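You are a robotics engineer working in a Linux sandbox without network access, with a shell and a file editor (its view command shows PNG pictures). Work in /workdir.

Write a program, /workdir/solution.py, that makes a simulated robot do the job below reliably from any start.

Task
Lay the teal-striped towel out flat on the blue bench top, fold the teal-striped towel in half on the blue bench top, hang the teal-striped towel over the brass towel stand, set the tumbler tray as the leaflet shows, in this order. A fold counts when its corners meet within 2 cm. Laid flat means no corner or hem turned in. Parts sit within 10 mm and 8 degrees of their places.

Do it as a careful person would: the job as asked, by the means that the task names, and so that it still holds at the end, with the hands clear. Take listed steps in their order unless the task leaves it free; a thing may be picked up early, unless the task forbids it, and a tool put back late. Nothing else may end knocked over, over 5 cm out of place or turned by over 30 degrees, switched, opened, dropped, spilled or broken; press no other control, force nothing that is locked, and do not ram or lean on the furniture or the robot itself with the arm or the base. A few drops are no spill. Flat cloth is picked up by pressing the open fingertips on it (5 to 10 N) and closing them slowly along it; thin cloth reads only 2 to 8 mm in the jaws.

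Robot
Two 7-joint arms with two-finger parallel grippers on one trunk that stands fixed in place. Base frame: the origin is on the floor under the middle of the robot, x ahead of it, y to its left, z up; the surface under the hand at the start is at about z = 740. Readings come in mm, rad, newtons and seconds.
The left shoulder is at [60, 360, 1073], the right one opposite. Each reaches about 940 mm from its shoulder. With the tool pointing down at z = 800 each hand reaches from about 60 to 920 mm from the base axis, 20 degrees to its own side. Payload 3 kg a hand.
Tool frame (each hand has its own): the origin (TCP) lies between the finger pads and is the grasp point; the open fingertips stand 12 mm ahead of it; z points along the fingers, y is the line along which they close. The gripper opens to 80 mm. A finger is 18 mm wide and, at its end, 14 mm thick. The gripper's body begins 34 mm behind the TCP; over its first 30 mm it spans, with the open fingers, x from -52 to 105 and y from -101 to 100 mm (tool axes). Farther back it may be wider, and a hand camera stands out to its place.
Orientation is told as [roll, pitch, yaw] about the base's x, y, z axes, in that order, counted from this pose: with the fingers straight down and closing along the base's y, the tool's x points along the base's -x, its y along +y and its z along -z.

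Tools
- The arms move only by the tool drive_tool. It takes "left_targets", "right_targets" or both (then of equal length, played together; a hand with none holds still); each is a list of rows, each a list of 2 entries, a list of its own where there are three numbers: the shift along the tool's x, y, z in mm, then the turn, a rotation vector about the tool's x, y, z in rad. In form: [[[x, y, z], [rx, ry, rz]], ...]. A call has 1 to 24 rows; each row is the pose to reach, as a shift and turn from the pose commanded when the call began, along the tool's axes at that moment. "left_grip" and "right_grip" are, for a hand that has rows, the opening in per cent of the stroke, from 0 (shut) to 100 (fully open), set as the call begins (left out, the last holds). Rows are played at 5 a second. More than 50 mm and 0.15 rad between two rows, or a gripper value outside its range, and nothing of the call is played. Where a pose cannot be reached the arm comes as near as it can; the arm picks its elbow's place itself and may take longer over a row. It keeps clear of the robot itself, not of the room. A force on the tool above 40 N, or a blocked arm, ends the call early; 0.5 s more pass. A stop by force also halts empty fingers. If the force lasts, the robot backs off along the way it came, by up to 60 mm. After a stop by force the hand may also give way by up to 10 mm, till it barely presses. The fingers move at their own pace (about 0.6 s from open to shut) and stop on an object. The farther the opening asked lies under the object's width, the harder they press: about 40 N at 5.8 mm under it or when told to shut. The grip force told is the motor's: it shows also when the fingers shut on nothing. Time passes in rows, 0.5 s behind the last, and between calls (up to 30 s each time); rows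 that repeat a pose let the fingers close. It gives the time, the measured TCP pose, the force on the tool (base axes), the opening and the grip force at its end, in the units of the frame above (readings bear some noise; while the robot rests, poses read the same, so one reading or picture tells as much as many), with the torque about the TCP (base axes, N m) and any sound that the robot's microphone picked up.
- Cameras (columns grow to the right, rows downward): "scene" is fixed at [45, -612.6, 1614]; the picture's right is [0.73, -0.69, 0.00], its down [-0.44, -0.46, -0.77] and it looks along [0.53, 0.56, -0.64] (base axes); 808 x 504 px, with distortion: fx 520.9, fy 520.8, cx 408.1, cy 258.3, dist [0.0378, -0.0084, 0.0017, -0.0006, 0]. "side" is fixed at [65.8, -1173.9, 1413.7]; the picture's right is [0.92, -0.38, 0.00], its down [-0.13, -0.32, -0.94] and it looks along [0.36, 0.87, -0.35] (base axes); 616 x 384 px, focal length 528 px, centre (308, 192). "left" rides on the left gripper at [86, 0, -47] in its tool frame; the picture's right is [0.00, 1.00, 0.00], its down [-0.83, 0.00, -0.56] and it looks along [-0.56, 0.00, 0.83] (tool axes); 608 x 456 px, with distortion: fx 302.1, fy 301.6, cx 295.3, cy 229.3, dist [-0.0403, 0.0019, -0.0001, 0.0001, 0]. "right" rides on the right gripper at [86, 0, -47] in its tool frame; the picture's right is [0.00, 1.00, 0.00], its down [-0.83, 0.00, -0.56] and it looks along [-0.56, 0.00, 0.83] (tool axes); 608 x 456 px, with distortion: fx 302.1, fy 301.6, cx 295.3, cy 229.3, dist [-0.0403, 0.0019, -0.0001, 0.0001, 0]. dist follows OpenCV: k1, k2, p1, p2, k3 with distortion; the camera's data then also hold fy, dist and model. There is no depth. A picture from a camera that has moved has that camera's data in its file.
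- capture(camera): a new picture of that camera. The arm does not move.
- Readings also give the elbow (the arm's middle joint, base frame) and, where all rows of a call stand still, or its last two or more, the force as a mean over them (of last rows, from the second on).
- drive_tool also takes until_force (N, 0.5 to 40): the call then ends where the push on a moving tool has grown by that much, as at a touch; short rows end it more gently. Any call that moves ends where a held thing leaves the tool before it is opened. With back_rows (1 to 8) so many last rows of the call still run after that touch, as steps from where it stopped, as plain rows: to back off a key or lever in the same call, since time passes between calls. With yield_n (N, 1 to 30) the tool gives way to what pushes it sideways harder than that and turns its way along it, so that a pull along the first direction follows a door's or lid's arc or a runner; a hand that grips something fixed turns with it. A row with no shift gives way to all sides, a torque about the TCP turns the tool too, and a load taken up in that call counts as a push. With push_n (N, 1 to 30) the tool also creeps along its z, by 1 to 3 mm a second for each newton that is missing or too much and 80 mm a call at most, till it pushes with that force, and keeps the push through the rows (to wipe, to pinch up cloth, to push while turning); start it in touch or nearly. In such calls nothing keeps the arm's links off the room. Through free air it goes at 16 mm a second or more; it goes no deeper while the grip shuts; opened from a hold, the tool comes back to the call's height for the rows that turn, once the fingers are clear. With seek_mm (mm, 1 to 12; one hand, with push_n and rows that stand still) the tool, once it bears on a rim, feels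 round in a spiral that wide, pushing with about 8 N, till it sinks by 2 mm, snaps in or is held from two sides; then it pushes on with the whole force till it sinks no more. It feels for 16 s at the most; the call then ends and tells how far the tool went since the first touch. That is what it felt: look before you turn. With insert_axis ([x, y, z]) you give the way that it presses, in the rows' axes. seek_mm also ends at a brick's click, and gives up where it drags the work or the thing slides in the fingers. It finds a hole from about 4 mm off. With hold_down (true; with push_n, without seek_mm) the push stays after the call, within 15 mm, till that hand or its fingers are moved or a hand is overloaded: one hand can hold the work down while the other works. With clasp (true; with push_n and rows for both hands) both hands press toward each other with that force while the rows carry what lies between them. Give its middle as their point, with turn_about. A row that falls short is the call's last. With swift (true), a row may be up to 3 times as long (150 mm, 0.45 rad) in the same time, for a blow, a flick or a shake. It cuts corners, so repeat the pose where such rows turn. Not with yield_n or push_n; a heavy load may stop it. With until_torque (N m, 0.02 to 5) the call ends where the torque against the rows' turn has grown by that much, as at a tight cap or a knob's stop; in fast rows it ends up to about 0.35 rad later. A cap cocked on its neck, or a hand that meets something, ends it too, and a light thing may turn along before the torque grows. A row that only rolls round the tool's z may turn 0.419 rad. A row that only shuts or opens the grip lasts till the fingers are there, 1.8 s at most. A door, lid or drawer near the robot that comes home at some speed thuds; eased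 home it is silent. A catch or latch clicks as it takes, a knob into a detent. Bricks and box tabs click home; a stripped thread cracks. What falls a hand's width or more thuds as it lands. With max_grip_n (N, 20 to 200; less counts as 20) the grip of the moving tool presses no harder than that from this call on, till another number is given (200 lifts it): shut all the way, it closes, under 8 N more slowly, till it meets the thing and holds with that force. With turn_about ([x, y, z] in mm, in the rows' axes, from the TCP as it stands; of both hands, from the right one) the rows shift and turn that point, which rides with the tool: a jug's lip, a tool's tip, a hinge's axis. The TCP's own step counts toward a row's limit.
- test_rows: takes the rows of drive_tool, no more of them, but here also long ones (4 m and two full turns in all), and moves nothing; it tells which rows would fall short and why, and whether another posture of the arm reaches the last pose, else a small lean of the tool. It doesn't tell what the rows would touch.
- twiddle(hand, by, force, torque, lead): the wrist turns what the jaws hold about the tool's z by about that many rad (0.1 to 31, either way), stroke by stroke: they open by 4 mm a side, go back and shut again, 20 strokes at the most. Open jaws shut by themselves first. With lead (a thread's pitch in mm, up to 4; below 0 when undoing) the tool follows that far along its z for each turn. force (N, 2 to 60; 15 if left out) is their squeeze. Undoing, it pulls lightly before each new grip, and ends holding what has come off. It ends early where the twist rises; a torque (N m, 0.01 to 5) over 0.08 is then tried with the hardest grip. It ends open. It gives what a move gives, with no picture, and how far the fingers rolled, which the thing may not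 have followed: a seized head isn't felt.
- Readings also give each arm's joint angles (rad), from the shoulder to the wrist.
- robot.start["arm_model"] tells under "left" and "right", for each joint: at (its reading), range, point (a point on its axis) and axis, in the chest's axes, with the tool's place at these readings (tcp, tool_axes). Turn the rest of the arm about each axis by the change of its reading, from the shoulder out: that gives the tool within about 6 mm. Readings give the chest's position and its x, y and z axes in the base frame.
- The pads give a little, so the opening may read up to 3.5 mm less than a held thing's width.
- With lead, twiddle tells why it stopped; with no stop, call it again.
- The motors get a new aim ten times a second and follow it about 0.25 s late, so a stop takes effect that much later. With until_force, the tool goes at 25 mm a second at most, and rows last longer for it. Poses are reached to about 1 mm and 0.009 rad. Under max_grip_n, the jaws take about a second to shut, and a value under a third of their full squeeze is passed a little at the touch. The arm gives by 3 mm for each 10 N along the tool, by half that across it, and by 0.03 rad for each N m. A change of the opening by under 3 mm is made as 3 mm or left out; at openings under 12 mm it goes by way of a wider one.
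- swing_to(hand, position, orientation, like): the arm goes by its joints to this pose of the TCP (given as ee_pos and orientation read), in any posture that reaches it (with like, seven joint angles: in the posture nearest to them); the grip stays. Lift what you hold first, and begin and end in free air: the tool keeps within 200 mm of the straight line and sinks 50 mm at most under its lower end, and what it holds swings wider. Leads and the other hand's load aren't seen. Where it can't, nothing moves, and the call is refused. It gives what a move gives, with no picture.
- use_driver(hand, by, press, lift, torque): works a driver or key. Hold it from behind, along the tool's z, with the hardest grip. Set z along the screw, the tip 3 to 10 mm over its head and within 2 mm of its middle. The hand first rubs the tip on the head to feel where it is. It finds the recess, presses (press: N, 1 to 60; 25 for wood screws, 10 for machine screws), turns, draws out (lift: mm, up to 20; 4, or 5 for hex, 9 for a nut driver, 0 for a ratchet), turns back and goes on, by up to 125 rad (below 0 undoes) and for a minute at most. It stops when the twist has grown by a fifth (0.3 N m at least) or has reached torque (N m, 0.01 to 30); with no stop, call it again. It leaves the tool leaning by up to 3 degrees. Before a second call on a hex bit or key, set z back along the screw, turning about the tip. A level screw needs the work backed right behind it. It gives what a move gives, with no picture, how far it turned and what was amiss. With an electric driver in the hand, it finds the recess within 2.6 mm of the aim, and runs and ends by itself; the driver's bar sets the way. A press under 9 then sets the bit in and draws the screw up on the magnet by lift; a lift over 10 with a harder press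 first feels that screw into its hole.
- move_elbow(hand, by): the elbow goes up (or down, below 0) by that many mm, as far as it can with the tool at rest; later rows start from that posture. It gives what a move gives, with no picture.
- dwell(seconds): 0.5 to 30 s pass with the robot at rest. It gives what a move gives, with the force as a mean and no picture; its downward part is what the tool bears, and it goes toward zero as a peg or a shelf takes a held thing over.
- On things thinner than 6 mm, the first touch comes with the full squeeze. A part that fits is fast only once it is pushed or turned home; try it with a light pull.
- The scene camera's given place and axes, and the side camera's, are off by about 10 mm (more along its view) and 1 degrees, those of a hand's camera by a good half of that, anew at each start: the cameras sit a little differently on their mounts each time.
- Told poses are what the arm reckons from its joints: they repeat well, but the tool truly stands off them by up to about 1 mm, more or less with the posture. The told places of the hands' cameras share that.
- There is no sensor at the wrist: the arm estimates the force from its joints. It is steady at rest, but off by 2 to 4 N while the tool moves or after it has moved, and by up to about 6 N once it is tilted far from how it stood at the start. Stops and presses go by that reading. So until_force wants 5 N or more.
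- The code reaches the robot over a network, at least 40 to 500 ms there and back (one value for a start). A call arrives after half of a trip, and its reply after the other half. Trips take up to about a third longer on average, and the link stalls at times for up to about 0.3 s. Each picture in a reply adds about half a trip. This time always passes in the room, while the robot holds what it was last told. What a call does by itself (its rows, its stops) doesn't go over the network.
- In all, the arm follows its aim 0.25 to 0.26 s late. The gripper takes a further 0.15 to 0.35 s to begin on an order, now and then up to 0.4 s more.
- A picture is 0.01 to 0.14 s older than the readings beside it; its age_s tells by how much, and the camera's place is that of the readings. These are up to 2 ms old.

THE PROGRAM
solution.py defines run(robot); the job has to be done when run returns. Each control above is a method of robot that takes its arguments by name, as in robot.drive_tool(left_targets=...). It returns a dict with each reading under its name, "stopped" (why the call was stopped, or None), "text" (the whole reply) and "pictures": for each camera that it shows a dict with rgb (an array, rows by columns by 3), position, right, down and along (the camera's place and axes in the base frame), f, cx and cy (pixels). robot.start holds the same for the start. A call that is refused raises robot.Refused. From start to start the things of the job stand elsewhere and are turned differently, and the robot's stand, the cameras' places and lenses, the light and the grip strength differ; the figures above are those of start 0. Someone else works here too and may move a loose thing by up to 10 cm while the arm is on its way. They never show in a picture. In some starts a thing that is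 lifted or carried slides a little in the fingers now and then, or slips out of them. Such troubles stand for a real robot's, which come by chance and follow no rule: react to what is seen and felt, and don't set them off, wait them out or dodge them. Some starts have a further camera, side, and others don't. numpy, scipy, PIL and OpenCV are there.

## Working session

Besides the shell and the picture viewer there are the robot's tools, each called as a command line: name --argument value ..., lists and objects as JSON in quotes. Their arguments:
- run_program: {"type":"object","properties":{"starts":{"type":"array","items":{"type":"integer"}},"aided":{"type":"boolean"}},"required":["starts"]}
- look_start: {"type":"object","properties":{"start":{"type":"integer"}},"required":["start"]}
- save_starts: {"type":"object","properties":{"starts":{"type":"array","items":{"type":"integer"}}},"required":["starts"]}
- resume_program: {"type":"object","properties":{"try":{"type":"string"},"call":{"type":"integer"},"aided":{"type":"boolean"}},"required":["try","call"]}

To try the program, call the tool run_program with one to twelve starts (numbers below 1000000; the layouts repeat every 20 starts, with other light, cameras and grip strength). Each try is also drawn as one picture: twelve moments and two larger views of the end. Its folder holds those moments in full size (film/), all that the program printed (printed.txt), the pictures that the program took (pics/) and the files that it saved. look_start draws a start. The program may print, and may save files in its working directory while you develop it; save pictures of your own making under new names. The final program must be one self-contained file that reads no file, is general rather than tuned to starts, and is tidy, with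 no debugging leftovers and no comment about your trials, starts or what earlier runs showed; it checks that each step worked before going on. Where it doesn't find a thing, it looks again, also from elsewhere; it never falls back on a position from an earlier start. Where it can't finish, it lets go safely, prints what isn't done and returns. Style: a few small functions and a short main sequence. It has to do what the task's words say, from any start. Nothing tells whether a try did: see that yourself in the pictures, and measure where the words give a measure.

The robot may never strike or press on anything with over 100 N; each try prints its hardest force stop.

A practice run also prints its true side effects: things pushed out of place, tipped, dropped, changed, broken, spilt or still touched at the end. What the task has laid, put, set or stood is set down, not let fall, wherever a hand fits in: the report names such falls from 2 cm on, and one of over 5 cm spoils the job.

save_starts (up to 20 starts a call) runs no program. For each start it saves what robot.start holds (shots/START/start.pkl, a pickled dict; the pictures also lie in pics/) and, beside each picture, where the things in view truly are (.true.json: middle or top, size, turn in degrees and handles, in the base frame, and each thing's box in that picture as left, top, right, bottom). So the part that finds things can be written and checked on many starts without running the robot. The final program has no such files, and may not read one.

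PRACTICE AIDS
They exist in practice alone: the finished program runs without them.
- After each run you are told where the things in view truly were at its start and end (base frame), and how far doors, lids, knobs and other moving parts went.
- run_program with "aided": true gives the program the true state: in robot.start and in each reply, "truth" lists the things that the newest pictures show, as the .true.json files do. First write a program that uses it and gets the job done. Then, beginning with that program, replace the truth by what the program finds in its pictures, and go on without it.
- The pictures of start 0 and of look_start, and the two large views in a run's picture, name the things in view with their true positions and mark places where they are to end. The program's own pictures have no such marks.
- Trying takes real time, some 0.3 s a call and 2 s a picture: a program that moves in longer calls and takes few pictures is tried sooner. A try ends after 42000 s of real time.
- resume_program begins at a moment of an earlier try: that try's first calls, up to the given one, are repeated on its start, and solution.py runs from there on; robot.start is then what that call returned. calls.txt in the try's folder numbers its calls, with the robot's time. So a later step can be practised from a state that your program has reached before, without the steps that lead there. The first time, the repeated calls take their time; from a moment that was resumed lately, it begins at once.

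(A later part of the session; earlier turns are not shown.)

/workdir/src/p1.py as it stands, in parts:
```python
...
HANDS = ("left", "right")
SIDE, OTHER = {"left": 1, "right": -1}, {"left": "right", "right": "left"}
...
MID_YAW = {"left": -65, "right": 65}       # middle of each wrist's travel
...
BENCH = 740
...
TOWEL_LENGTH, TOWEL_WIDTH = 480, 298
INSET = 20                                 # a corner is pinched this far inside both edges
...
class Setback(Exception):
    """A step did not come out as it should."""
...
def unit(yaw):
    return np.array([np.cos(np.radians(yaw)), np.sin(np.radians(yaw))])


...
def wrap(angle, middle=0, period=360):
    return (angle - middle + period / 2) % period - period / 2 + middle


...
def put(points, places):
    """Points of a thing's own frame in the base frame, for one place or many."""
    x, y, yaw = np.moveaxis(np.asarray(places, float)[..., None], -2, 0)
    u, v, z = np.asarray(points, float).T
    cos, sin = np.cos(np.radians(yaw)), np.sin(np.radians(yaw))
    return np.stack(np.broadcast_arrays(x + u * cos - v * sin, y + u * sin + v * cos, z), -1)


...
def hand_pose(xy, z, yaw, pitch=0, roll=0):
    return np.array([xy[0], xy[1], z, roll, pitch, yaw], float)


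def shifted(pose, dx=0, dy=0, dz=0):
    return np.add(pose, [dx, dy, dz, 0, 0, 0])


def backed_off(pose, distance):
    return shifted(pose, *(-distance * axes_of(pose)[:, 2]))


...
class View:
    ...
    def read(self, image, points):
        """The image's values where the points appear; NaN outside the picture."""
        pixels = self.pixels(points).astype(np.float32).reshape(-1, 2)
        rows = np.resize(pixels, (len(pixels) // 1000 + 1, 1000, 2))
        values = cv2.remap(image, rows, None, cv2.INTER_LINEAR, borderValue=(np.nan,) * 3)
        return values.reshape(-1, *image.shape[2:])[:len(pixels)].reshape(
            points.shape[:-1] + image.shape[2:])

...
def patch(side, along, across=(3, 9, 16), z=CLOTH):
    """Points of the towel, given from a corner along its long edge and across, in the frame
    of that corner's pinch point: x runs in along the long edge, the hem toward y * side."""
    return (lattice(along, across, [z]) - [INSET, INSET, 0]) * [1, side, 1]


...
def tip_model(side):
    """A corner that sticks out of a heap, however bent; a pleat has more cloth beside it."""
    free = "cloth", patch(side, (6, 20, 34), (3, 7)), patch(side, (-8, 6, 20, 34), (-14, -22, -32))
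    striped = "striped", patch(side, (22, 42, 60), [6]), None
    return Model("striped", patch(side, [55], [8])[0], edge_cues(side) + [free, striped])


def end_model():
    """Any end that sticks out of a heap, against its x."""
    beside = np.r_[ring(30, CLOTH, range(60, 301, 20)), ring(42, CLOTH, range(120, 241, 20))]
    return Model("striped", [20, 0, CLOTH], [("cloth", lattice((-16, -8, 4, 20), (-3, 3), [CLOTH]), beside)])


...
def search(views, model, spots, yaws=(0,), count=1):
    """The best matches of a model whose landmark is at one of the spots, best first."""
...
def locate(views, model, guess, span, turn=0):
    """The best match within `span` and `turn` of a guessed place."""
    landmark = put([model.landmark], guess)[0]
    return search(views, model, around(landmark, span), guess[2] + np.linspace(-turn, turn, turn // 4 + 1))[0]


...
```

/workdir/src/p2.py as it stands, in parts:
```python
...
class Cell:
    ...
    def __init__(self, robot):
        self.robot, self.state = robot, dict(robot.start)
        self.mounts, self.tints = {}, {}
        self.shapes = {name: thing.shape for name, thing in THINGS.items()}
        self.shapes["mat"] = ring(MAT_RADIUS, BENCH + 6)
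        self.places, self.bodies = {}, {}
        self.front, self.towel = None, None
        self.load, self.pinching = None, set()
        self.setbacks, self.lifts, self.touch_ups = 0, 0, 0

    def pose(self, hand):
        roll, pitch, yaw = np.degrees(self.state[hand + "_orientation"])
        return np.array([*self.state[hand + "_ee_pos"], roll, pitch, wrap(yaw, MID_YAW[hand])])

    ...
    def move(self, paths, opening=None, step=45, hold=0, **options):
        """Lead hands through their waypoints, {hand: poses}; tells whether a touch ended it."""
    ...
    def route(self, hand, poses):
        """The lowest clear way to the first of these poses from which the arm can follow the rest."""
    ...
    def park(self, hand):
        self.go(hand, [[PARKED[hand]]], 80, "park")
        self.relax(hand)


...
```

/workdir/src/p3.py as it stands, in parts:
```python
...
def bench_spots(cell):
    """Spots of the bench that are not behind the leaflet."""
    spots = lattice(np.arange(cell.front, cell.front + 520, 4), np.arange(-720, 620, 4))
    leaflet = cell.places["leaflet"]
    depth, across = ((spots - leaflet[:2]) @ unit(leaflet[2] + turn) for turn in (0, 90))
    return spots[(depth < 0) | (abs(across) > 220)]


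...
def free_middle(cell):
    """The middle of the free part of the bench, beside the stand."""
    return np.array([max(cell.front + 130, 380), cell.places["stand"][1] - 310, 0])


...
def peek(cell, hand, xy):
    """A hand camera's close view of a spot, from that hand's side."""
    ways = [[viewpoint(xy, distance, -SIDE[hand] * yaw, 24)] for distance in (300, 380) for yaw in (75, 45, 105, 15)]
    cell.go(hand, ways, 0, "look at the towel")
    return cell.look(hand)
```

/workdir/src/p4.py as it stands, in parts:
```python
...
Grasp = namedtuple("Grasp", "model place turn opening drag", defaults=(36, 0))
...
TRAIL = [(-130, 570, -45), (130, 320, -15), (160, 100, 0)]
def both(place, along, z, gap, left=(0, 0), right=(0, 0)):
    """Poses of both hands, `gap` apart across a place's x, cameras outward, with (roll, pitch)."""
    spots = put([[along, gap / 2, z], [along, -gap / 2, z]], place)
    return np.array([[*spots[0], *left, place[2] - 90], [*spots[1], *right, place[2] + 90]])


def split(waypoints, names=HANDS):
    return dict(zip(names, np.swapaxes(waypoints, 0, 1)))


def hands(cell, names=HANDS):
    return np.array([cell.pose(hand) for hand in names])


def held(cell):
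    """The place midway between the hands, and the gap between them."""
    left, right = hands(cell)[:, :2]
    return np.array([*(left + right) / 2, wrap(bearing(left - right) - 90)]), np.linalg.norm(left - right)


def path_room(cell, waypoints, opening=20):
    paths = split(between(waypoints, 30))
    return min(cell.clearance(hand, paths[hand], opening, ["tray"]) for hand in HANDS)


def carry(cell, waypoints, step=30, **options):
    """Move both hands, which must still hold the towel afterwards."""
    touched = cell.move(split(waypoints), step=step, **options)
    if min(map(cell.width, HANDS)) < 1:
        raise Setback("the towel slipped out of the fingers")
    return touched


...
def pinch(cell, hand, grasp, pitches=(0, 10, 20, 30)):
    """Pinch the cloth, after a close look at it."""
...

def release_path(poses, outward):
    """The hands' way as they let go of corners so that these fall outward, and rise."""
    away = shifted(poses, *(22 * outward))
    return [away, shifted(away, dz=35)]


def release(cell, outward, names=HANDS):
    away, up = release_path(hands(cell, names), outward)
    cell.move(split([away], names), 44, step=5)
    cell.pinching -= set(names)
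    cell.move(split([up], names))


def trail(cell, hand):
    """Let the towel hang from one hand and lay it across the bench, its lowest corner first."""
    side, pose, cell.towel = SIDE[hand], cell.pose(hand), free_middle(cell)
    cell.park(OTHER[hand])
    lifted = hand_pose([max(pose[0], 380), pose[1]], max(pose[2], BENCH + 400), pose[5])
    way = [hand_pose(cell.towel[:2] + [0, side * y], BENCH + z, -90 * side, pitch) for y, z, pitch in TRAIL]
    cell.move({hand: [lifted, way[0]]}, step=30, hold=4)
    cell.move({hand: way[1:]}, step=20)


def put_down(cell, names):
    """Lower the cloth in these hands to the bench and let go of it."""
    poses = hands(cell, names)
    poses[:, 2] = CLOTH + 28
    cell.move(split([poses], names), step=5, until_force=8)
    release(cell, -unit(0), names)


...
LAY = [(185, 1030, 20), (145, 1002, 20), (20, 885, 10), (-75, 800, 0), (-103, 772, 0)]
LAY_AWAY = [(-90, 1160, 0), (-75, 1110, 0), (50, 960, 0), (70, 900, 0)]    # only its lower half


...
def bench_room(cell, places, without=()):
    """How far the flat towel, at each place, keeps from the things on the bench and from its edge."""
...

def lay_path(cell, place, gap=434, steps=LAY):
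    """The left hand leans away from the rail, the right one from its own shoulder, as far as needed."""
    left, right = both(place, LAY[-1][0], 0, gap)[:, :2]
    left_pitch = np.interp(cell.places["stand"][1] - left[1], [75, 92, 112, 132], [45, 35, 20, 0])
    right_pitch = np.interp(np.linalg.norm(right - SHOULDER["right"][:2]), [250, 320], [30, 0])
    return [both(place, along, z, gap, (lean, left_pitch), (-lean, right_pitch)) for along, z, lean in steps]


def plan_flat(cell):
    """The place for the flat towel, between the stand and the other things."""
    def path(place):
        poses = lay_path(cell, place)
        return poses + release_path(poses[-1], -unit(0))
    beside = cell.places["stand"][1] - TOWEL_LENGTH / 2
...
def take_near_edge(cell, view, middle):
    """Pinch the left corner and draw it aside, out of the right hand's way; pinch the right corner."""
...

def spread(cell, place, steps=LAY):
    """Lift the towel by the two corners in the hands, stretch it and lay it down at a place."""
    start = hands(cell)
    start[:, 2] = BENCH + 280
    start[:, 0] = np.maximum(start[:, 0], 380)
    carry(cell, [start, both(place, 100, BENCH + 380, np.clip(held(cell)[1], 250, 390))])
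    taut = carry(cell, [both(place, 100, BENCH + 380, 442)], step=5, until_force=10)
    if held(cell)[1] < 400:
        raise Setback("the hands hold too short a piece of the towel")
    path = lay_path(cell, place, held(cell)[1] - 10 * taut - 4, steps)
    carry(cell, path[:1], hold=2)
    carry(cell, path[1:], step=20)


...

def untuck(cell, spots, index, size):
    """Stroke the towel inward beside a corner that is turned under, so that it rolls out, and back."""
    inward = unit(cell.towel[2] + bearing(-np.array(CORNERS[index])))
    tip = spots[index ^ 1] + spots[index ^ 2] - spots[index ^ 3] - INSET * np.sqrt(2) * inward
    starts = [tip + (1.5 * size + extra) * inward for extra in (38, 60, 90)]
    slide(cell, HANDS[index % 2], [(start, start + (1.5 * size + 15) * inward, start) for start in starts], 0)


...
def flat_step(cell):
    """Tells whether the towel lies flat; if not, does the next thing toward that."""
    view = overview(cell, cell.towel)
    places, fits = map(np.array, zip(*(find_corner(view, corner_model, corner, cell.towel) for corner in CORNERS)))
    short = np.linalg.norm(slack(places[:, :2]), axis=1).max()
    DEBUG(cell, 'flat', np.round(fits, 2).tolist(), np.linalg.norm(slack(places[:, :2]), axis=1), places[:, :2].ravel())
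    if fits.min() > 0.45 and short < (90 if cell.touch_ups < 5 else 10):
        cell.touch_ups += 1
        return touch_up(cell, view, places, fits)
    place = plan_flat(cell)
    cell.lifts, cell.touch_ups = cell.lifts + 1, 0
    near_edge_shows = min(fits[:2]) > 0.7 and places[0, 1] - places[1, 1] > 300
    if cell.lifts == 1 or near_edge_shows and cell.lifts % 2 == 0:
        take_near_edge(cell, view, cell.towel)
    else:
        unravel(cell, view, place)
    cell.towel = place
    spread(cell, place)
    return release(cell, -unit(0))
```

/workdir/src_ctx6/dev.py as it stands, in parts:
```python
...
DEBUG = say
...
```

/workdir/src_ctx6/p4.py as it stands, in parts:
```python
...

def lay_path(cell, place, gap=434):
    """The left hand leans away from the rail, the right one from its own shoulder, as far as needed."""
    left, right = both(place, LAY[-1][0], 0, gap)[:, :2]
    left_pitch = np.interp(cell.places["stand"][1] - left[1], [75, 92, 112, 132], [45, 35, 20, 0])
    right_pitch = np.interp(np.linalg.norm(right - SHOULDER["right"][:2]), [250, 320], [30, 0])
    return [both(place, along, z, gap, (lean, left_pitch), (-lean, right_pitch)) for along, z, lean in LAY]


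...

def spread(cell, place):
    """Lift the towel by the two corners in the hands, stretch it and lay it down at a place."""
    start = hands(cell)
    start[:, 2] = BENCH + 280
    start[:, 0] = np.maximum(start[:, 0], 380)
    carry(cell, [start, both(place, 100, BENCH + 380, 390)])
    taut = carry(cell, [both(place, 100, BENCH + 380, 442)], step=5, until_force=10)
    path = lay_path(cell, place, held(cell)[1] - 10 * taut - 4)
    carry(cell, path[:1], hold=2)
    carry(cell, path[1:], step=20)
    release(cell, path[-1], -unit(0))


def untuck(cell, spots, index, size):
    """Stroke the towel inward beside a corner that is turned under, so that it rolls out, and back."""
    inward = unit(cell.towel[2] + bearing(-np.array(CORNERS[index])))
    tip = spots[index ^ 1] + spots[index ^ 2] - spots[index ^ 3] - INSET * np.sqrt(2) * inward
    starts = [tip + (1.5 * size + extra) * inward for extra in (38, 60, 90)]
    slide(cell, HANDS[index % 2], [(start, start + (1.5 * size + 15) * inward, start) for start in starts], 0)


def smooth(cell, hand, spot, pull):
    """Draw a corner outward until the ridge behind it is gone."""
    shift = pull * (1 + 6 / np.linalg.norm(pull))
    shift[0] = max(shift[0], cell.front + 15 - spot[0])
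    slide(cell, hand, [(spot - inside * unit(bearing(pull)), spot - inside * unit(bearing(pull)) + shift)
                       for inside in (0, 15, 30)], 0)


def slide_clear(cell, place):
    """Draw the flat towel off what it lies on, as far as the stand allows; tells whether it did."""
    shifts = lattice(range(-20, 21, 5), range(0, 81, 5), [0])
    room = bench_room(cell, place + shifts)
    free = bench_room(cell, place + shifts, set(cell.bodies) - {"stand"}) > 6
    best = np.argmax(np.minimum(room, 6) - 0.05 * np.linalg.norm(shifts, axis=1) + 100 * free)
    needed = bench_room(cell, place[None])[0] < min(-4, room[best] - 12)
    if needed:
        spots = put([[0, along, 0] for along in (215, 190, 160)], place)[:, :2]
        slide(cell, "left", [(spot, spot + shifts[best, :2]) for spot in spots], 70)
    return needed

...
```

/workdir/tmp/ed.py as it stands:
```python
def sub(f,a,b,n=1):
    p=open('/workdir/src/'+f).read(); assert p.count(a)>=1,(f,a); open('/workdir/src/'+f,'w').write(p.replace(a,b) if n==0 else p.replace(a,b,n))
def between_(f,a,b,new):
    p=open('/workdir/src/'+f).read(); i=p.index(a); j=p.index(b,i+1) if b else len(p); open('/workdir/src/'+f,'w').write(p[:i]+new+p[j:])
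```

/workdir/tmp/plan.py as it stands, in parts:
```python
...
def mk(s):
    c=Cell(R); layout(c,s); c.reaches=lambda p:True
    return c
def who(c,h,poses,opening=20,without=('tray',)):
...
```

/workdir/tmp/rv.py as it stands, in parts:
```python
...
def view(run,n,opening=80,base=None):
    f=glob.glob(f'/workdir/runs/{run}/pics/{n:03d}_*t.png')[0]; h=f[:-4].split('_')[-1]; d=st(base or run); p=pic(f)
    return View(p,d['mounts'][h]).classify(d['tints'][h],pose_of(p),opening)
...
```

```bash
cd /workdir; cat src/layouts.py; cat tmp/ed.py; cat lg.sh; cat tmp/plan.py; cat tmp/ovs.py; cat tmp/peeks.py; ls runs | tail -40
```

```text
LAYOUTS={0: {'front': 266, 'leaf': [[657.3, 15.4, -2.0], 217], 'stand': [507.5, 410.8, -1.1], 'tray': [405.7, -219.2, 97.6], 'rack': [556.8, -202.6, -4.2], 'green': [538.5, -311.6, 0.0], 'brown': [702.0, -356.0, 0.0]}, 1: {'front': 364, 'leaf': [[798.6, -119.4, -0.5], 212], 'stand': [609.2, 411.0, -0.4], 'tray': [478.6, -162.1, 84.7], 'rack': [718.3, -201.9, 20.0], 'green': [738.4, -303.4, 0.0], 'brown': [655.6, -332.2, 0.0]}, 2: {'front': 316, 'leaf': [[756.2, -27.0, 1.0], 210], 'stand': [559.2, 359.7, -0.2], 'tray': [424.0, -335.4, 80.0], 'rack': [686.3, -341.6, -0.5], 'green': [564.6, -385.0, 0.0], 'brown': [660.6, -439.6, 0.0]}, 3: {'front': 464, 'leaf': [[926.1, -35.0, -5.5], 215], 'stand': [709.7, 410.3, -0.2], 'tray': [546.8, -312.3, 84.7], 'rack': [828.6, -218.2, -18.3], 'green': [675.3, -286.8, 0.0], 'brown': [716.4, -383.2, 0.0]}, 4: {'front': 314, 'leaf': [[791.8, -42.9, 0.5], 220], 'stand': [559.7, 459.0, 0.3], 'tray': [429.4, -274.8, 83.6], 'rack': [601.0, -227.5, 19.0], 'green': [561.6, -377.0, 0.0], 'brown': [699.0, -377.9, 0.0]}, 5: {'front': 218, 'leaf': [[607.7, -170.1, 5.0], 222], 'stand': [457.0, 260.1, -0.6], 'tray':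 [321.4, -376.5, 85.3], 'rack': [450.0, -353.2, 29.3], 'green': [350.6, -560.5, 0.0], 'brown': [624.9, -445.4, 0.0]}, 6: {'front': 214, 'leaf': [[611.0, -103.8, -14.0], 225], 'stand': [457.7, 261.9, -0.6], 'tray': [328.5, -586.2, 68.7], 'rack': [395.6, -346.1, -18.3], 'green': [464.7, -537.3, 0.0], 'brown': [640.8, -543.0, 0.0]}, 7: {'front': 266, 'leaf': [[711.1, -55.2, 10.5], 217], 'stand': [506.9, 359.7, -0.6], 'tray': [391.2, -383.2, 99.1], 'rack': [595.6, -273.5, 19.0], 'green': [521.7, -414.5, 0.0], 'brown': [711.1, -422.6, 0.0]}, 8: {'front': 216, 'leaf': [[633.0, -167.3, -5.5], 221], 'stand': [456.0, 361.1, -1.1], 'tray': [333.7, -438.9, 73.9], 'rack': [527.4, -282.7, -30.3], 'green': [466.2, -458.1, 0.0], 'brown': [600.7, -479.7, 0.0]}, 9: {'front': 216, 'leaf': [[615.2, -30.9, -0.5], 220], 'stand': [463.3, 460.2, 1.7], 'tray': [304.7, -293.5, 83.7], 'rack': [523.9, -101.5, -27.4], 'green': [437.8, -308.0, 0.0], 'brown': [630.9, -360.2, 0.0]}, 10: {'front': 216, 'leaf': [[672.5, -264.6, -6.5], 222], 'stand': [460.6, 261.7, -0.2], 'tray': [309.0, -568.0, 105.3], 'rack': [530.6, -371.5, 6.9], 'green': [522.0, -462.7, 0.0], 'brown': [567.5, -574.7, 0.0]}, 11: {'front': 216, 'leaf': [[650.9, -144.0, 9.0], 221], 'stand': [456.7, 460.8, -1.5], 'tray': [307.0, -230.4, 87.7], 'rack': [485.3, -128.8, 23.0], 'green': [518.2, -254.8, 0.0], 'brown': [500.6, -357.3, 0.0]}, 12: {'front': 316, 'leaf': [[663.2, -85.0, 4.0], 223], 'stand': [558.9, 460.3, -0.5], 'tray': [407.1, -258.2, 84.7], 'rack': [552.2, -162.3, -23.3], 'green': [589.2, -266.6, 0.0], 'brown': [685.4, -383.1, 0.0]}, 13: {'front': 368, 'leaf': [[805.0, -57.7, -11.5], 229], 'stand': [609.3, 410.7, -0.4], 'tray': [468.4, -295.9, 55.3], 'rack': [628.1, -200.0, 0.0], 'green': [650.8, -302.2, 0.0], 'brown': [692.1,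 -407.1, 0.0]}, 14: {'front': 366, 'leaf': [[784.3, 0.9, 7.0], 217], 'stand': [608.6, 409.6, -0.3], 'tray': [455.0, -319.1, 102.9], 'rack': [675.7, -244.0, 21.9], 'green': [611.9, -421.0, 0.0], 'brown': [726.1, -402.9, 0.0]}, 15: {'front': 316, 'leaf': [[715.5, -224.3, 0.0], 207], 'stand': [557.3, 360.0, -0.2], 'tray': [423.7, -277.2, 102.0], 'rack': [623.1, -314.1, -8.3], 'green': [563.7, -488.3, 0.0], 'brown': [659.4, -411.0, 0.0]}, 16: {'front': 266, 'leaf': [[705.4, 26.6, -11.0], 224], 'stand': [508.0, 410.7, -0.6], 'tray': [382.0, -366.3, 73.0], 'rack': [594.6, -194.8, -18.8], 'green': [632.1, -310.3, 0.0], 'brown': [585.0, -423.5, 0.0]}, 17: {'front': 316, 'leaf': [[716.3, 39.6, -11.5], 221], 'stand': [560.8, 456.2, 1.2], 'tray': [427.7, -151.7, 69.6], 'rack': [573.2, -201.1, -2.0], 'green': [477.3, -335.2, 0.0], 'brown': [734.6, -372.5, 0.0]}, 18: {'front': 266, 'leaf': [[685.5, -53.9, -18.0], 217], 'stand': [506.8, 411.2, -0.9], 'tray': [386.3, -281.0, 78.5], 'rack': [551.4, -215.4, -12.3], 'green': [519.2, -350.0, 0.0], 'brown': [625.6, -417.0, 0.0]}, 19: {'front': 216, 'leaf': [[657.7, -309.8, -5.5], 218], 'stand': [457.1, 310.5, -0.9], 'tray': [342.1, -442.4, 94.7], 'rack': [483.1, -307.1, -1.5], 'green': [451.1, -444.3, 0.0], 'brown': [586.3, -483.3, 0.0]}}
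def layout(cell,s):
    d=LAYOUTS[s]; cell.front=d['front']; cell.shapes['leaflet']=leaflet_shape(d['leaf'][1]); cell.note('leaflet',np.array(d['leaf'][0]))
    for n in THINGS: cell.note(n,np.array(d[n]))
import re
def why(robot,cell,wps):
    poses=[np.array([cell.pose(h) for h in HANDS])]+list(wps)
    rows={h+'_targets':rows_from(cell.pose(h),np.array(wps)[:,i]) for i,h in enumerate(HANDS)}
    try: t=robot.test_rows(**rows)['text']
    except robot.Refused as e: return 'REF '+str(e)[:80]
    if 'short' not in t: return 'ok'
    return t
def short(t):
    if t=='ok': return t
    m=re.findall(r'(left|right) hand would fall short: row ([\d]+)[^(]*\(row \d+: ([^;]*); short by ([\d.]+) mm and ([\d.]+)',t)
    return '|'.join('%s%s %s %d/%.1f'%(a[0][0],a[1],a[2].replace('the arm would meet the','').replace('at its end','').replace('(1 is at the shoulder)','').replace('joint ','j').strip()[:12],float(a[3]),float(a[4])) for a in m) or t[:200]
def sub(f,a,b,n=1):
    p=open('/workdir/src/'+f).read(); assert p.count(a)>=1,(f,a); open('/workdir/src/'+f,'w').write(p.replace(a,b) if n==0 else p.replace(a,b,n))
def between_(f,a,b,new):
    p=open('/workdir/src/'+f).read(); i=p.index(a); j=p.index(b,i+1) if b else len(p); open('/workdir/src/'+f,'w').write(p[:i]+new+p[j:])
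#!/bin/bash
# lg.sh run  -> condensed log
cut -c1-${2:-210} /workdir/runs/$1/log.txt | sed 's/cpu 0\.[0-9]//; s/  */ /g; s/; the commanded pose.*\[/ [/; s/(1 is at the shoulder)//' | grep -v '^ File\|^ [a-z_.]*(\|^ r = \|^ return\|\^\^\|~~~\|^ raise\|^$\|as much as was asked'
import pickle,time,glob
exec(''.join(open(f).read() for f in sorted(glob.glob('/workdir/src/p[1-9].py'))+['/workdir/src/layouts.py']))
np.set_printoptions(precision=0,suppress=True,linewidth=200)
class R: start={}
def mk(s):
    c=Cell(R); layout(c,s); c.reaches=lambda p:True
    return c
def who(c,h,poses,opening=20,without=('tray',)):
    out=[]
    for p in poses:
        best=(99,'')
        for n in c.bodies:
            if n in without: continue
            r=c.clearance(h,[p],opening,[m for m in c.bodies if m!=n])
            best=min(best,(r,n))
        sv=c.bodies; c.bodies={'x':np.array([[9e3,0,0]])}; r=c.clearance(h,[p],opening); c.bodies=sv
        if r<=best[0]+1e-6: best=(r,'sh')
        out.append('%s%d'%(best[1][:2],best[0]))
    return ' '.join(out)
exec(open('/workdir/tmp/rv.py').read())
# ovs.py run starts... : orthos of all overview pictures
ims=[]; run=sys.argv[1]
for a in sys.argv[2:]:
    s,*sel=a.split(':'); r='%s_start%s'%(run,s); d=st(r); k=0
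    for f in sorted(glob.glob(f'/workdir/runs/{r}/pics/*_left.png')):
        n=int(f.split('/')[-1][:3]); p=pose_of(pic(f))
        if n>13 and p[2]>1010 and abs(p[5])<35 and abs(p[3])<3:
            k+=1
            if sel and str(k) not in sel[0].split(','): continue
            v=view(r,n,0); c=np.array([d['front']+190,d['places']['stand'][1]-280])
            im,to=ortho(v,c,230,340,1.6); cv2.putText(im,'%s #%d p%d'%(s,k,n),(5,20),0,0.6,(0,0,255),2); ims.append(im)
tile(ims,4)
exec(open('/workdir/tmp/rv.py').read())
import re
# peeks.py run start... : the last picture before each pinch (hand close-ups), small
ims=[]
for s in sys.argv[2:]:
    r='%s_start%s'%(sys.argv[1],s)
    for f in sorted(glob.glob(f'/workdir/runs/{r}/pics/*t.png')):
        n=int(f.split('/')[-1][:3]); p=pose_of(pic(f))
        if n>13 and 900<p[2]<1080 and abs(p[5])>10:
            im=cv2.imread(f)[::-1,::-1]; im=cv2.resize(im[40:400,120:500],(190,180),interpolation=cv2.INTER_AREA); cv2.putText(im,'%s/%s'%(s,f.split('/')[-1][:5]),(3,14),0,0.45,(0,0,255),1); ims.append(im)
tile(ims[:54],9)
039_start9
040_start15
041_start0
041_start1
041_start10
041_start11
041_start12
041_start15
041_start2
041_start4
041_start5
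041_start6
041_start8
041_start9
042_start3
043_start0
043_start1
043_start10
043_start11
043_start12
043_start15
043_start2
043_start4
043_start5
043_start6
043_start8
043_start9
044_start3
045_start12
045_start3
045_start6
046_start11
046_start12
046_start13
046_start17
046_start3
046_start5
046_start6
046_start9
047_start12
```

```bash
cd /workdir; cat tmp/rv.py; python3 tmp/ovs.py 045 12 3 6; ls tmp/*.png | head
```

```text
# offline views of run pictures
import pickle,time,glob,json,sys
exec(''.join(open(f).read() for f in sorted(glob.glob('/workdir/src/p[1-9].py'))))
np.set_printoptions(precision=1,suppress=True,linewidth=200)
sys.path.insert(0,'/workdir'); from lib0 import pic
NOM=np.array([[0,1,0],[-0.829,0,-0.559],[-0.559,0,0.829]]).T
def pose_of(p):
    R=np.column_stack([p[k] for k in('right','down','along')])@NOM.T
    return np.r_[p['position']-R@CAMERA,Rotation.from_matrix(R@np.diag([-1,1,-1])).as_euler('xyz',degrees=True)]
def st(run): return pickle.load(open(f'/workdir/runs/{run}/survey.pkl','rb'))
def view(run,n,opening=80,base=None):
    f=glob.glob(f'/workdir/runs/{run}/pics/{n:03d}_*t.png')[0]; h=f[:-4].split('_')[-1]; d=st(base or run); p=pic(f)
    return View(p,d['mounts'][h]).classify(d['tints'][h],pose_of(p),opening)
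def ortho(v,c,hx=200,hy=300,res=1.0,z=CLOTH,name=None):
    xs=c[0]+np.arange(hx,-hx,-res); ys=c[1]+np.arange(hy,-hy,-res)
    P=lattice(xs,ys,[z]).reshape(len(xs),len(ys),3)
    im=np.nan_to_num(v.read(v.rgb.astype('f4') if name is None else v.maps[name]*255,P)).astype('u1')
    im=np.ascontiguousarray(im[...,::-1]) if name is None else cv2.cvtColor(im,cv2.COLOR_GRAY2BGR)
    def to(xy): return (int(round((ys[0]-xy[1])/res)),int(round((xs[0]-xy[0])/res)))
    return im,to
def tile(ims,cols,out='/workdir/tmp/s.png'):
    ims=list(ims)
    while len(ims)%cols: ims.append(ims[0]*0)
    cv2.imwrite(out,np.vstack([np.hstack(ims[i:i+cols]) for i in range(0,len(ims),cols)]))
tmp/a.png
tmp/b.png
tmp/m0.png
tmp/m1.png
tmp/m2.png
tmp/m3.png
tmp/m4.png
tmp/o.png
tmp/s.png
```

View /workdir/tmp/s.png

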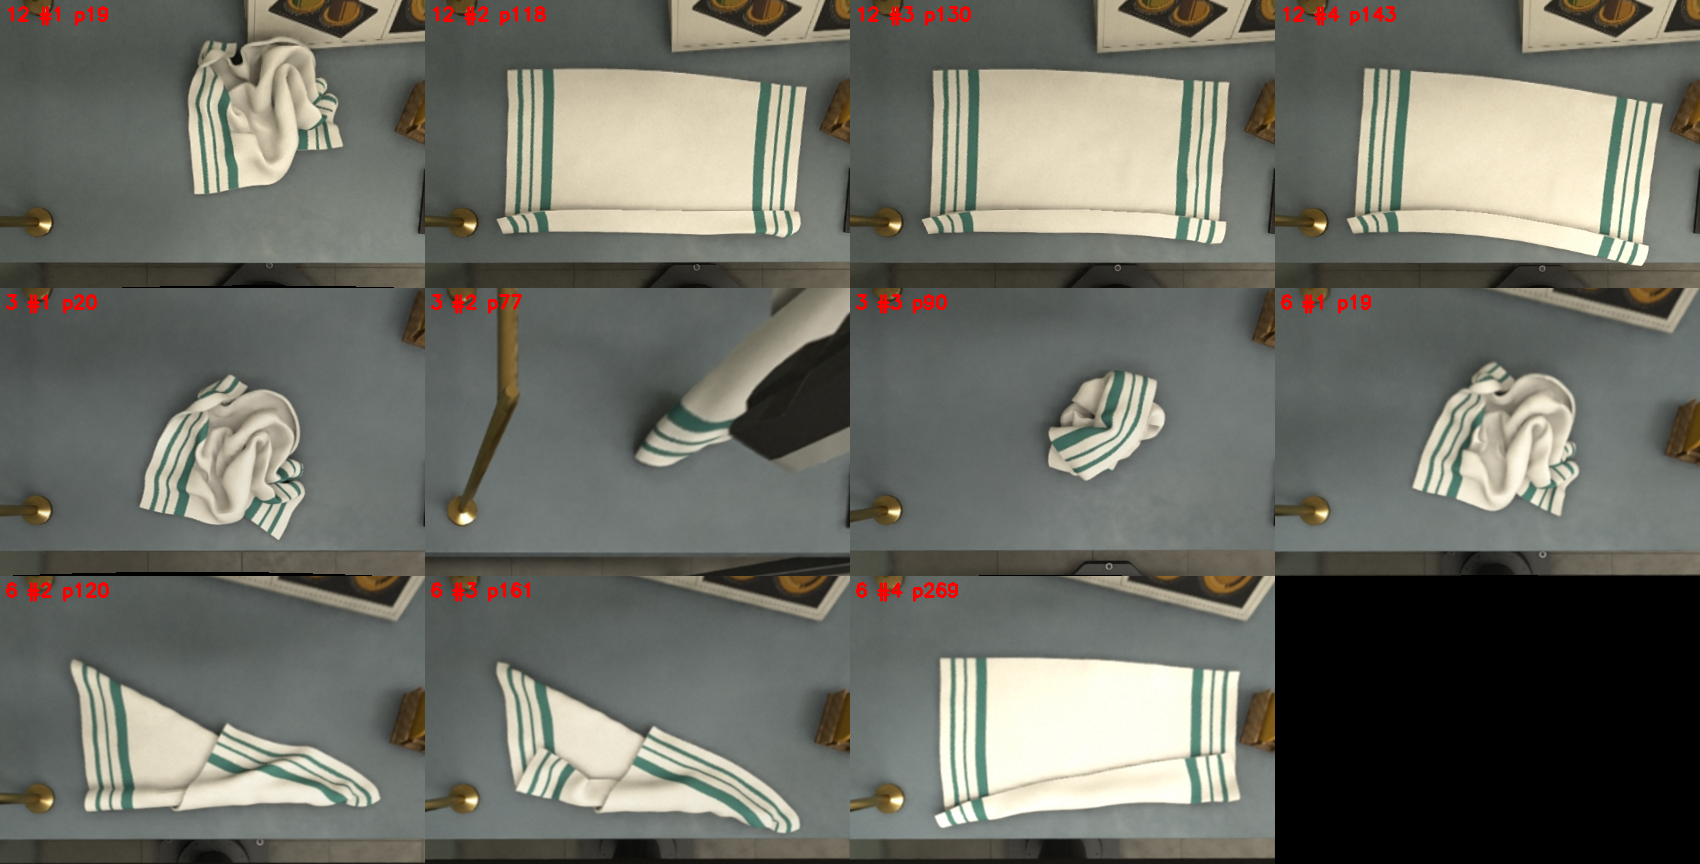

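```bash
cd /workdir; mkdir -p src_ctx7; cp src/*.py src_ctx7/; cat > tmp/e1.py <<'EOF'
exec(open('/workdir/tmp/ed.py').read())
between_('p4.py','def release_path(','def put_down(','''def release(cell, outward, names=HANDS):
    """Let go of corners so that they fall outward, and rise."""
    away = shifted(hands(cell, names), *(22 * outward))
    cell.move(split([away], names), 44, step=5)
    cell.pinching -= set(names)
    cell.move(split([shifted(away, dz=35)], names))


def trail(cell, hand):
    """Let the towel hang from one hand and lay it across the bench, its lowest corner first."""
    side, cell.towel = SIDE[hand], free_middle(cell)
    cell.park(OTHER[hand])
    way = [hand_pose(cell.towel[:2] + [0, side * y], BENCH + z, -90 * side, pitch) for y, z, pitch in TRAIL]
    if cell.pose(hand)[2] < BENCH + 90:
        cell.move({hand: [backed_off(cell.pose(hand), 90)]})
    cell.move({hand: cell.route(hand, way) or way[:1]}, step=30, hold=4)
    cell.move({hand: way[1:]}, step=20)


''')
sub('p4.py','''LAY_AWAY = [(-90, 1160, 0), (-75, 1110, 0), (50, 960, 0), (70, 900, 0)]    # only its lower half
''','''SWEEP = [(-25, 0, -8), (-52, 0, -10)]      # the opened fingers' way on, which brushes the edge flat
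''')
sub('p4.py','gap=434, steps=LAY):','gap=434):')
sub('p4.py','for along, z, lean in steps]','for along, z, lean in LAY]')
sub('p4.py','return poses + release_path(poses[-1], -unit(0))','return poses + [shifted(poses[-1], *shift) for shift in SWEEP]')
between_('p4.py','def spread(','def untuck(','''def spread(cell, place):
    """Lift the towel by the two ends in the hands, stretch it and lay it down at a place."""
    clear = np.array([backed_off(pose, 60) for pose in hands(cell)])
    start = np.clip(clear, [380, -np.inf, BENCH + 280] + 3 * [-np.inf], [680, cell.places["stand"][1] - 150] + 4 * [np.inf])
    carry(cell, [clear, start, both(place, 100, BENCH + 380, np.clip(held(cell)[1], 250, 390))])
    taut = carry(cell, [both(place, 100, BENCH + 380, 442)], step=5, until_force=10)
    if held(cell)[1] < 400:
        raise Setback("the hands hold too short a piece of the towel")
    path = lay_path(cell, place, held(cell)[1] - 10 * taut - 4)
    carry(cell, path[:1], hold=2)
    carry(cell, path[1:], step=20)
    cell.move(split(path[-1:]), max(map(cell.width, HANDS)) + 12, hold=2)
    cell.pinching.clear()
    cell.move(split([shifted(path[-1], *shift) for shift in SWEEP]), step=6)
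    cell.move(split([shifted(hands(cell), dz=45)]), 44)


def end_grasp(place, turn=0):
    return Grasp(end_model(), place, turn, 44)


def take_any_end(cell, view):
    """Pinch whatever sticks out of the heap; tells with which hand."""
    for place, fit in search([view], end_model(), bench_spots(cell)[::3], range(0, 360, 20), 4):
        hand = "left" if place[1] > 60 else "right"
        if fit > 0.5:
            with suppress(Setback):
                cell.park(OTHER[hand])
                pinch(cell, hand, end_grasp(place, wrap(place[2], MID_YAW[hand], 180) - place[2]))
                return hand
    raise Setback("no end of the towel could be taken")


def take_lowest_corner(cell, hand):
    """Trail the towel from the other hand, and pinch the corner that hung lowest."""
    trail(cell, OTHER[hand])
    guess = np.array([*(cell.towel[:2] + [0, 110 * SIDE[hand]]), -90 * SIDE[hand]])
    place, fit = locate([peek(cell, hand, guess)], end_model(), guess, 150, 60)
    if fit < 0.5:
        raise Setback("the towel's end does not show")
    pinch(cell, hand, end_grasp(place))


def take_diagonal(cell, view):
    """Get two opposite corners of any heap into the hands. Spread by them, the towel bares a long edge."""
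    hand = take_any_end(cell, view)
    take_lowest_corner(cell, OTHER[hand])
    put_down(cell, [hand])
    take_lowest_corner(cell, hand)


def find_long_edge(cell, view):
    """The left and right grasp at a long edge with an open corner, if there is one. The more of that
    corner's broad stripe shows, the less lies on top of it."""
    stripes = cv2.connectedComponents((view.maps["teal"] > 0.5).astype(np.uint8))[1].astype(np.float32)
    edges = []
    for side, ahead in itertools.product((1, -1), (-90, 90)):
        for place, fit in search([view], tip_model(side), bench_spots(cell)[::2], ahead + np.arange(-54, 55, 9), 2):
            guess = put([[TOWEL_LENGTH - 2 * INSET - 10, 0, place[2] + 180]], place)[0]
            corner, end = (locate([view], model, guess, 70, 48) for model in (tip_model(-side), end_model()))
            shows = [np.mean(stripes == part) for part in view.read(stripes, put(patch(side, range(56, 84, 3)), place)) if part > 0]
            DEBUG(cell, "edge", side, place, "%.2f %.2f %.2f %.4f" % (fit, corner.score, end.score, max(shows, default=0)))
            if fit > 0.7 and end.score > 0.5:
                second = Grasp(tip_model(-side), corner.place, 0) if corner.score > 0.7 else end_grasp(end.place)
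                edges.append((fit * max(shows, default=0), [Grasp(tip_model(side), place, 0), second][::-np.sign(ahead)]))
    return max(edges, key=lambda edge: edge[0])[1] if edges else None


''')
between_('p4.py','    place = plan_flat(cell)\n    cell.lifts',None,'''    place, cell.touch_ups = plan_flat(cell), 0
    if not cell.lifts and cell.setbacks < 2:
        take_near_edge(cell, view, cell.towel)
        cell.lifts.append("edge")
    elif edge := cell.lifts[-2:] != ["edge", "edge"] and find_long_edge(cell, view):
        cell.lifts.append("edge")
        for hand, grasp in zip(HANDS, edge):
            pinch(cell, hand, grasp)
    else:
        cell.lifts.append("diagonal")
        take_diagonal(cell, view)
    cell.towel = place
    return spread(cell, place)
''')
sub('p2.py','self.setbacks, self.lifts, self.touch_ups = 0, 0, 0','self.setbacks, self.touch_ups, self.lifts = 0, 0, []')
EOF
python3 tmp/e1.py; ./make.sh; python3 --version
cat > tmp/t2.py <<'EOF'
exec(open('/workdir/tmp/plan.py').read())
for s in range(20):
    c=mk(s)
    try:
        p=plan_flat(c); poses=lay_path(c,p); poses+= [shifted(poses[-1],*x) for x in SWEEP]
        print(s,p,'front',c.front,'room',bench_room(c,p[None]),bench_room(c,p[None],['tray']),'path %.0f'%path_room(c,poses), who(c,'right',[q[1] for q in poses]))
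    except Setback as e: print(s,e)
EOF
python3 tmp/t2.py; sed -i 's/^SWEEP = .*/&/' src/p4.py; sed 's#/workdir/src/p#/workdir/src_ctx7/p#' tmp/plan.py > tmp/plan_old.py; python3 - <<'EOF'
exec(open('/workdir/tmp/plan_old.py').read())
for s in range(20):
    c=mk(s); p=plan_flat(c); print(s,p,bench_room(c,p[None]),bench_room(c,p[None],['tray']))
EOF
```

```text
1529 solution.py
Python 3.13.15
0 [436. 121.   0.] front 266 room [-6.] [21.] path 11 sh60 sh60 sh60 sh60 sh55 sh48 sh40
1 [554. 121.   0.] front 364 room [-58.] [26.] path 10 sh60 sh60 sh60 sh60 sh60 sh60 sh60
2 [496.  40.   0.] front 316 room [27.] [31.] path 10 sh60 sh60 sh60 sh60 sh55 sh46 sh36
3 [644.  95.   0.] front 464 room [28.] [28.] path 12 sh60 sh60 sh60 sh60 sh60 sh60 sh60
4 [494. 129.   0.] front 314 room [31.] [31.] path 11 sh60 sh60 sh60 sh60 sh60 sh60 sh60
5 [398. -30.   0.] front 218 room [3.] [26.] path 8 sh60 sh60 sh48 sh29 sh23 sh16 sh8
6 [394. -28.   0.] front 214 room [26.] [26.] path 9 sh60 sh60 sh48 sh30 sh24 sh17 sh9
7 [446.  35.   0.] front 266 room [29.] [29.] path 11 sh60 sh60 sh60 sh41 sh34 sh26 sh16
8 [416.  41.   0.] front 216 room [33.] [33.] path 11 sh60 sh60 sh54 sh33 sh26 sh19 sh11
9 [476. 170.   0.] front 216 room [-19.] [-19.] path 9 sh60 sh60 sh60 ra22 ra25 ra39 sh60
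10 [476. -63.   0.] front 216 room [28.] [28.] path 9 sh60 sh60 sh60 sh37 sh29 sh19 sh8
11 [436. 171.   0.] front 216 room [11.] [11.] path 9 sh60 sh60 sh60 ra33 ra38 ra43 sh59
12 [486. 140.   0.] front 316 room [13.] [13.] path 12 sh60 sh60 sh60 ra39 ra47 sh60 sh60
13 [548. 101.   0.] front 368 room [25.] [25.] path 11 sh60 sh60 sh60 ra44 ra51 sh60 sh60
14 [546.  80.   0.] front 366 room [31.] [31.] path 13 sh60 sh60 sh60 sh60 sh60 sh60 sh60
15 [486.  70.   0.] front 316 room [-2.] [21.] path 10 sh60 sh60 sh60 sh60 sh59 sh50 sh40
16 [446. 121.   0.] front 266 room [26.] [26.] path 10 sh60 sh60 sh60 sh60 sh59 sh51 sh43
17 [526. 146.   0.] front 316 room [-48.] [15.] path 8 sh60 sh60 sh60 sh60 sh60 sh60 sh60
18 [446.  96.   0.] front 266 room [28.] [28.] path 12 sh60 sh60 sh60 sh58 sh51 sh43 sh35
19 [446.  -4.   0.] front 216 room [26.] [26.] path 8 sh60 sh60 sh57 ra33 sh26 sh18 sh8
0 [436. 121.   0.] [-6.] [21.]
1 [554. 121.   0.] [-58.] [26.]
2 [496.  40.   0.] [27.] [31.]
3 [644.  95.   0.] [28.] [28.]
4 [494. 129.   0.] [31.] [31.]
5 [418. -30.   0.] [3.] [21.]
6 [394. -28.   0.] [26.] [26.]
7 [446.  35.   0.] [29.] [29.]
8 [416.  41.   0.] [33.] [33.]
9 [446. 170.   0.] [-19.] [-19.]
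10 [476. -63.   0.] [28.] [28.]
11 [436. 171.   0.] [11.] [11.]
12 [486. 140.   0.] [13.] [13.]
13 [548. 101.   0.] [25.] [25.]
14 [546.  80.   0.] [31.] [31.]
15 [486.  70.   0.] [-2.] [21.]
16 [446. 121.   0.] [26.] [26.]
17 [496. 161.   0.] [-39.] [26.]
18 [446.  96.   0.] [28.] [28.]
19 [446.  -4.   0.] [26.] [26.]
```

```bash
cd /workdir; cat > tmp/t2.py <<'EOF'
exec(open('/workdir/tmp/plan.py').read())
for s,p in ((9,[446,170,0]),(17,[496,161,0]),(5,[398,-30,0]),(5,[418,-30,0]),(0,[436,121,0]),(11,[436,171,0])):
    c=mk(s); p=np.array(p,float)
    poses=lay_path(c,p); poses+= [shifted(poses[-1],*x) for x in SWEEP+[(-52,0,35)]]
    print(s,p,poses[-1][0], who(c,'left',[q[0] for q in poses]),'|', who(c,'right',[q[1] for q in poses]))
EOF
python3 tmp/t2.py
```

```text
9 [446. 170.   0.] [291. 387. 807.   0.  45. -90.] sh60 sh60 st22 sh36 sh30 st12 st4 sh1 | sh60 sh60 sh60 ra39 ra45 sh60 sh60 sh55
17 [496. 161.   0.] [341. 378. 807.   0.  43. -90.] sh60 sh60 st22 st18 st8 st7 st18 st18 | sh60 sh60 sh60 sh60 sh60 sh60 sh60 sh60
5 [398. -30.   0.] [243. 187. 807.   0.  45. -90.] sh60 st59 st23 st24 st11 st10 st16 st16 | sh60 sh60 sh48 sh29 sh23 sh16 sh8 sh0
5 [418. -30.   0.] [263. 187. 807.   0.  45. -90.] sh60 st59 st24 st40 st19 st10 st11 st11 | sh60 sh60 sh50 sh29 sh22 sh14 sh5 sh-2
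0 [436. 121.   0.] [281. 338. 807.   0.  45. -90.] sh60 st59 st24 st16 st12 st12 sh19 sh10 | sh60 sh60 sh60 sh60 sh55 sh48 sh40 sh33
11 [436. 171.   0.] [281. 388. 807.   0.  45. -90.] sh60 st58 st23 sh32 sh26 st16 sh8 sh-2 | sh60 sh60 sh60 ra33 ra38 ra43 sh59 sh53
```

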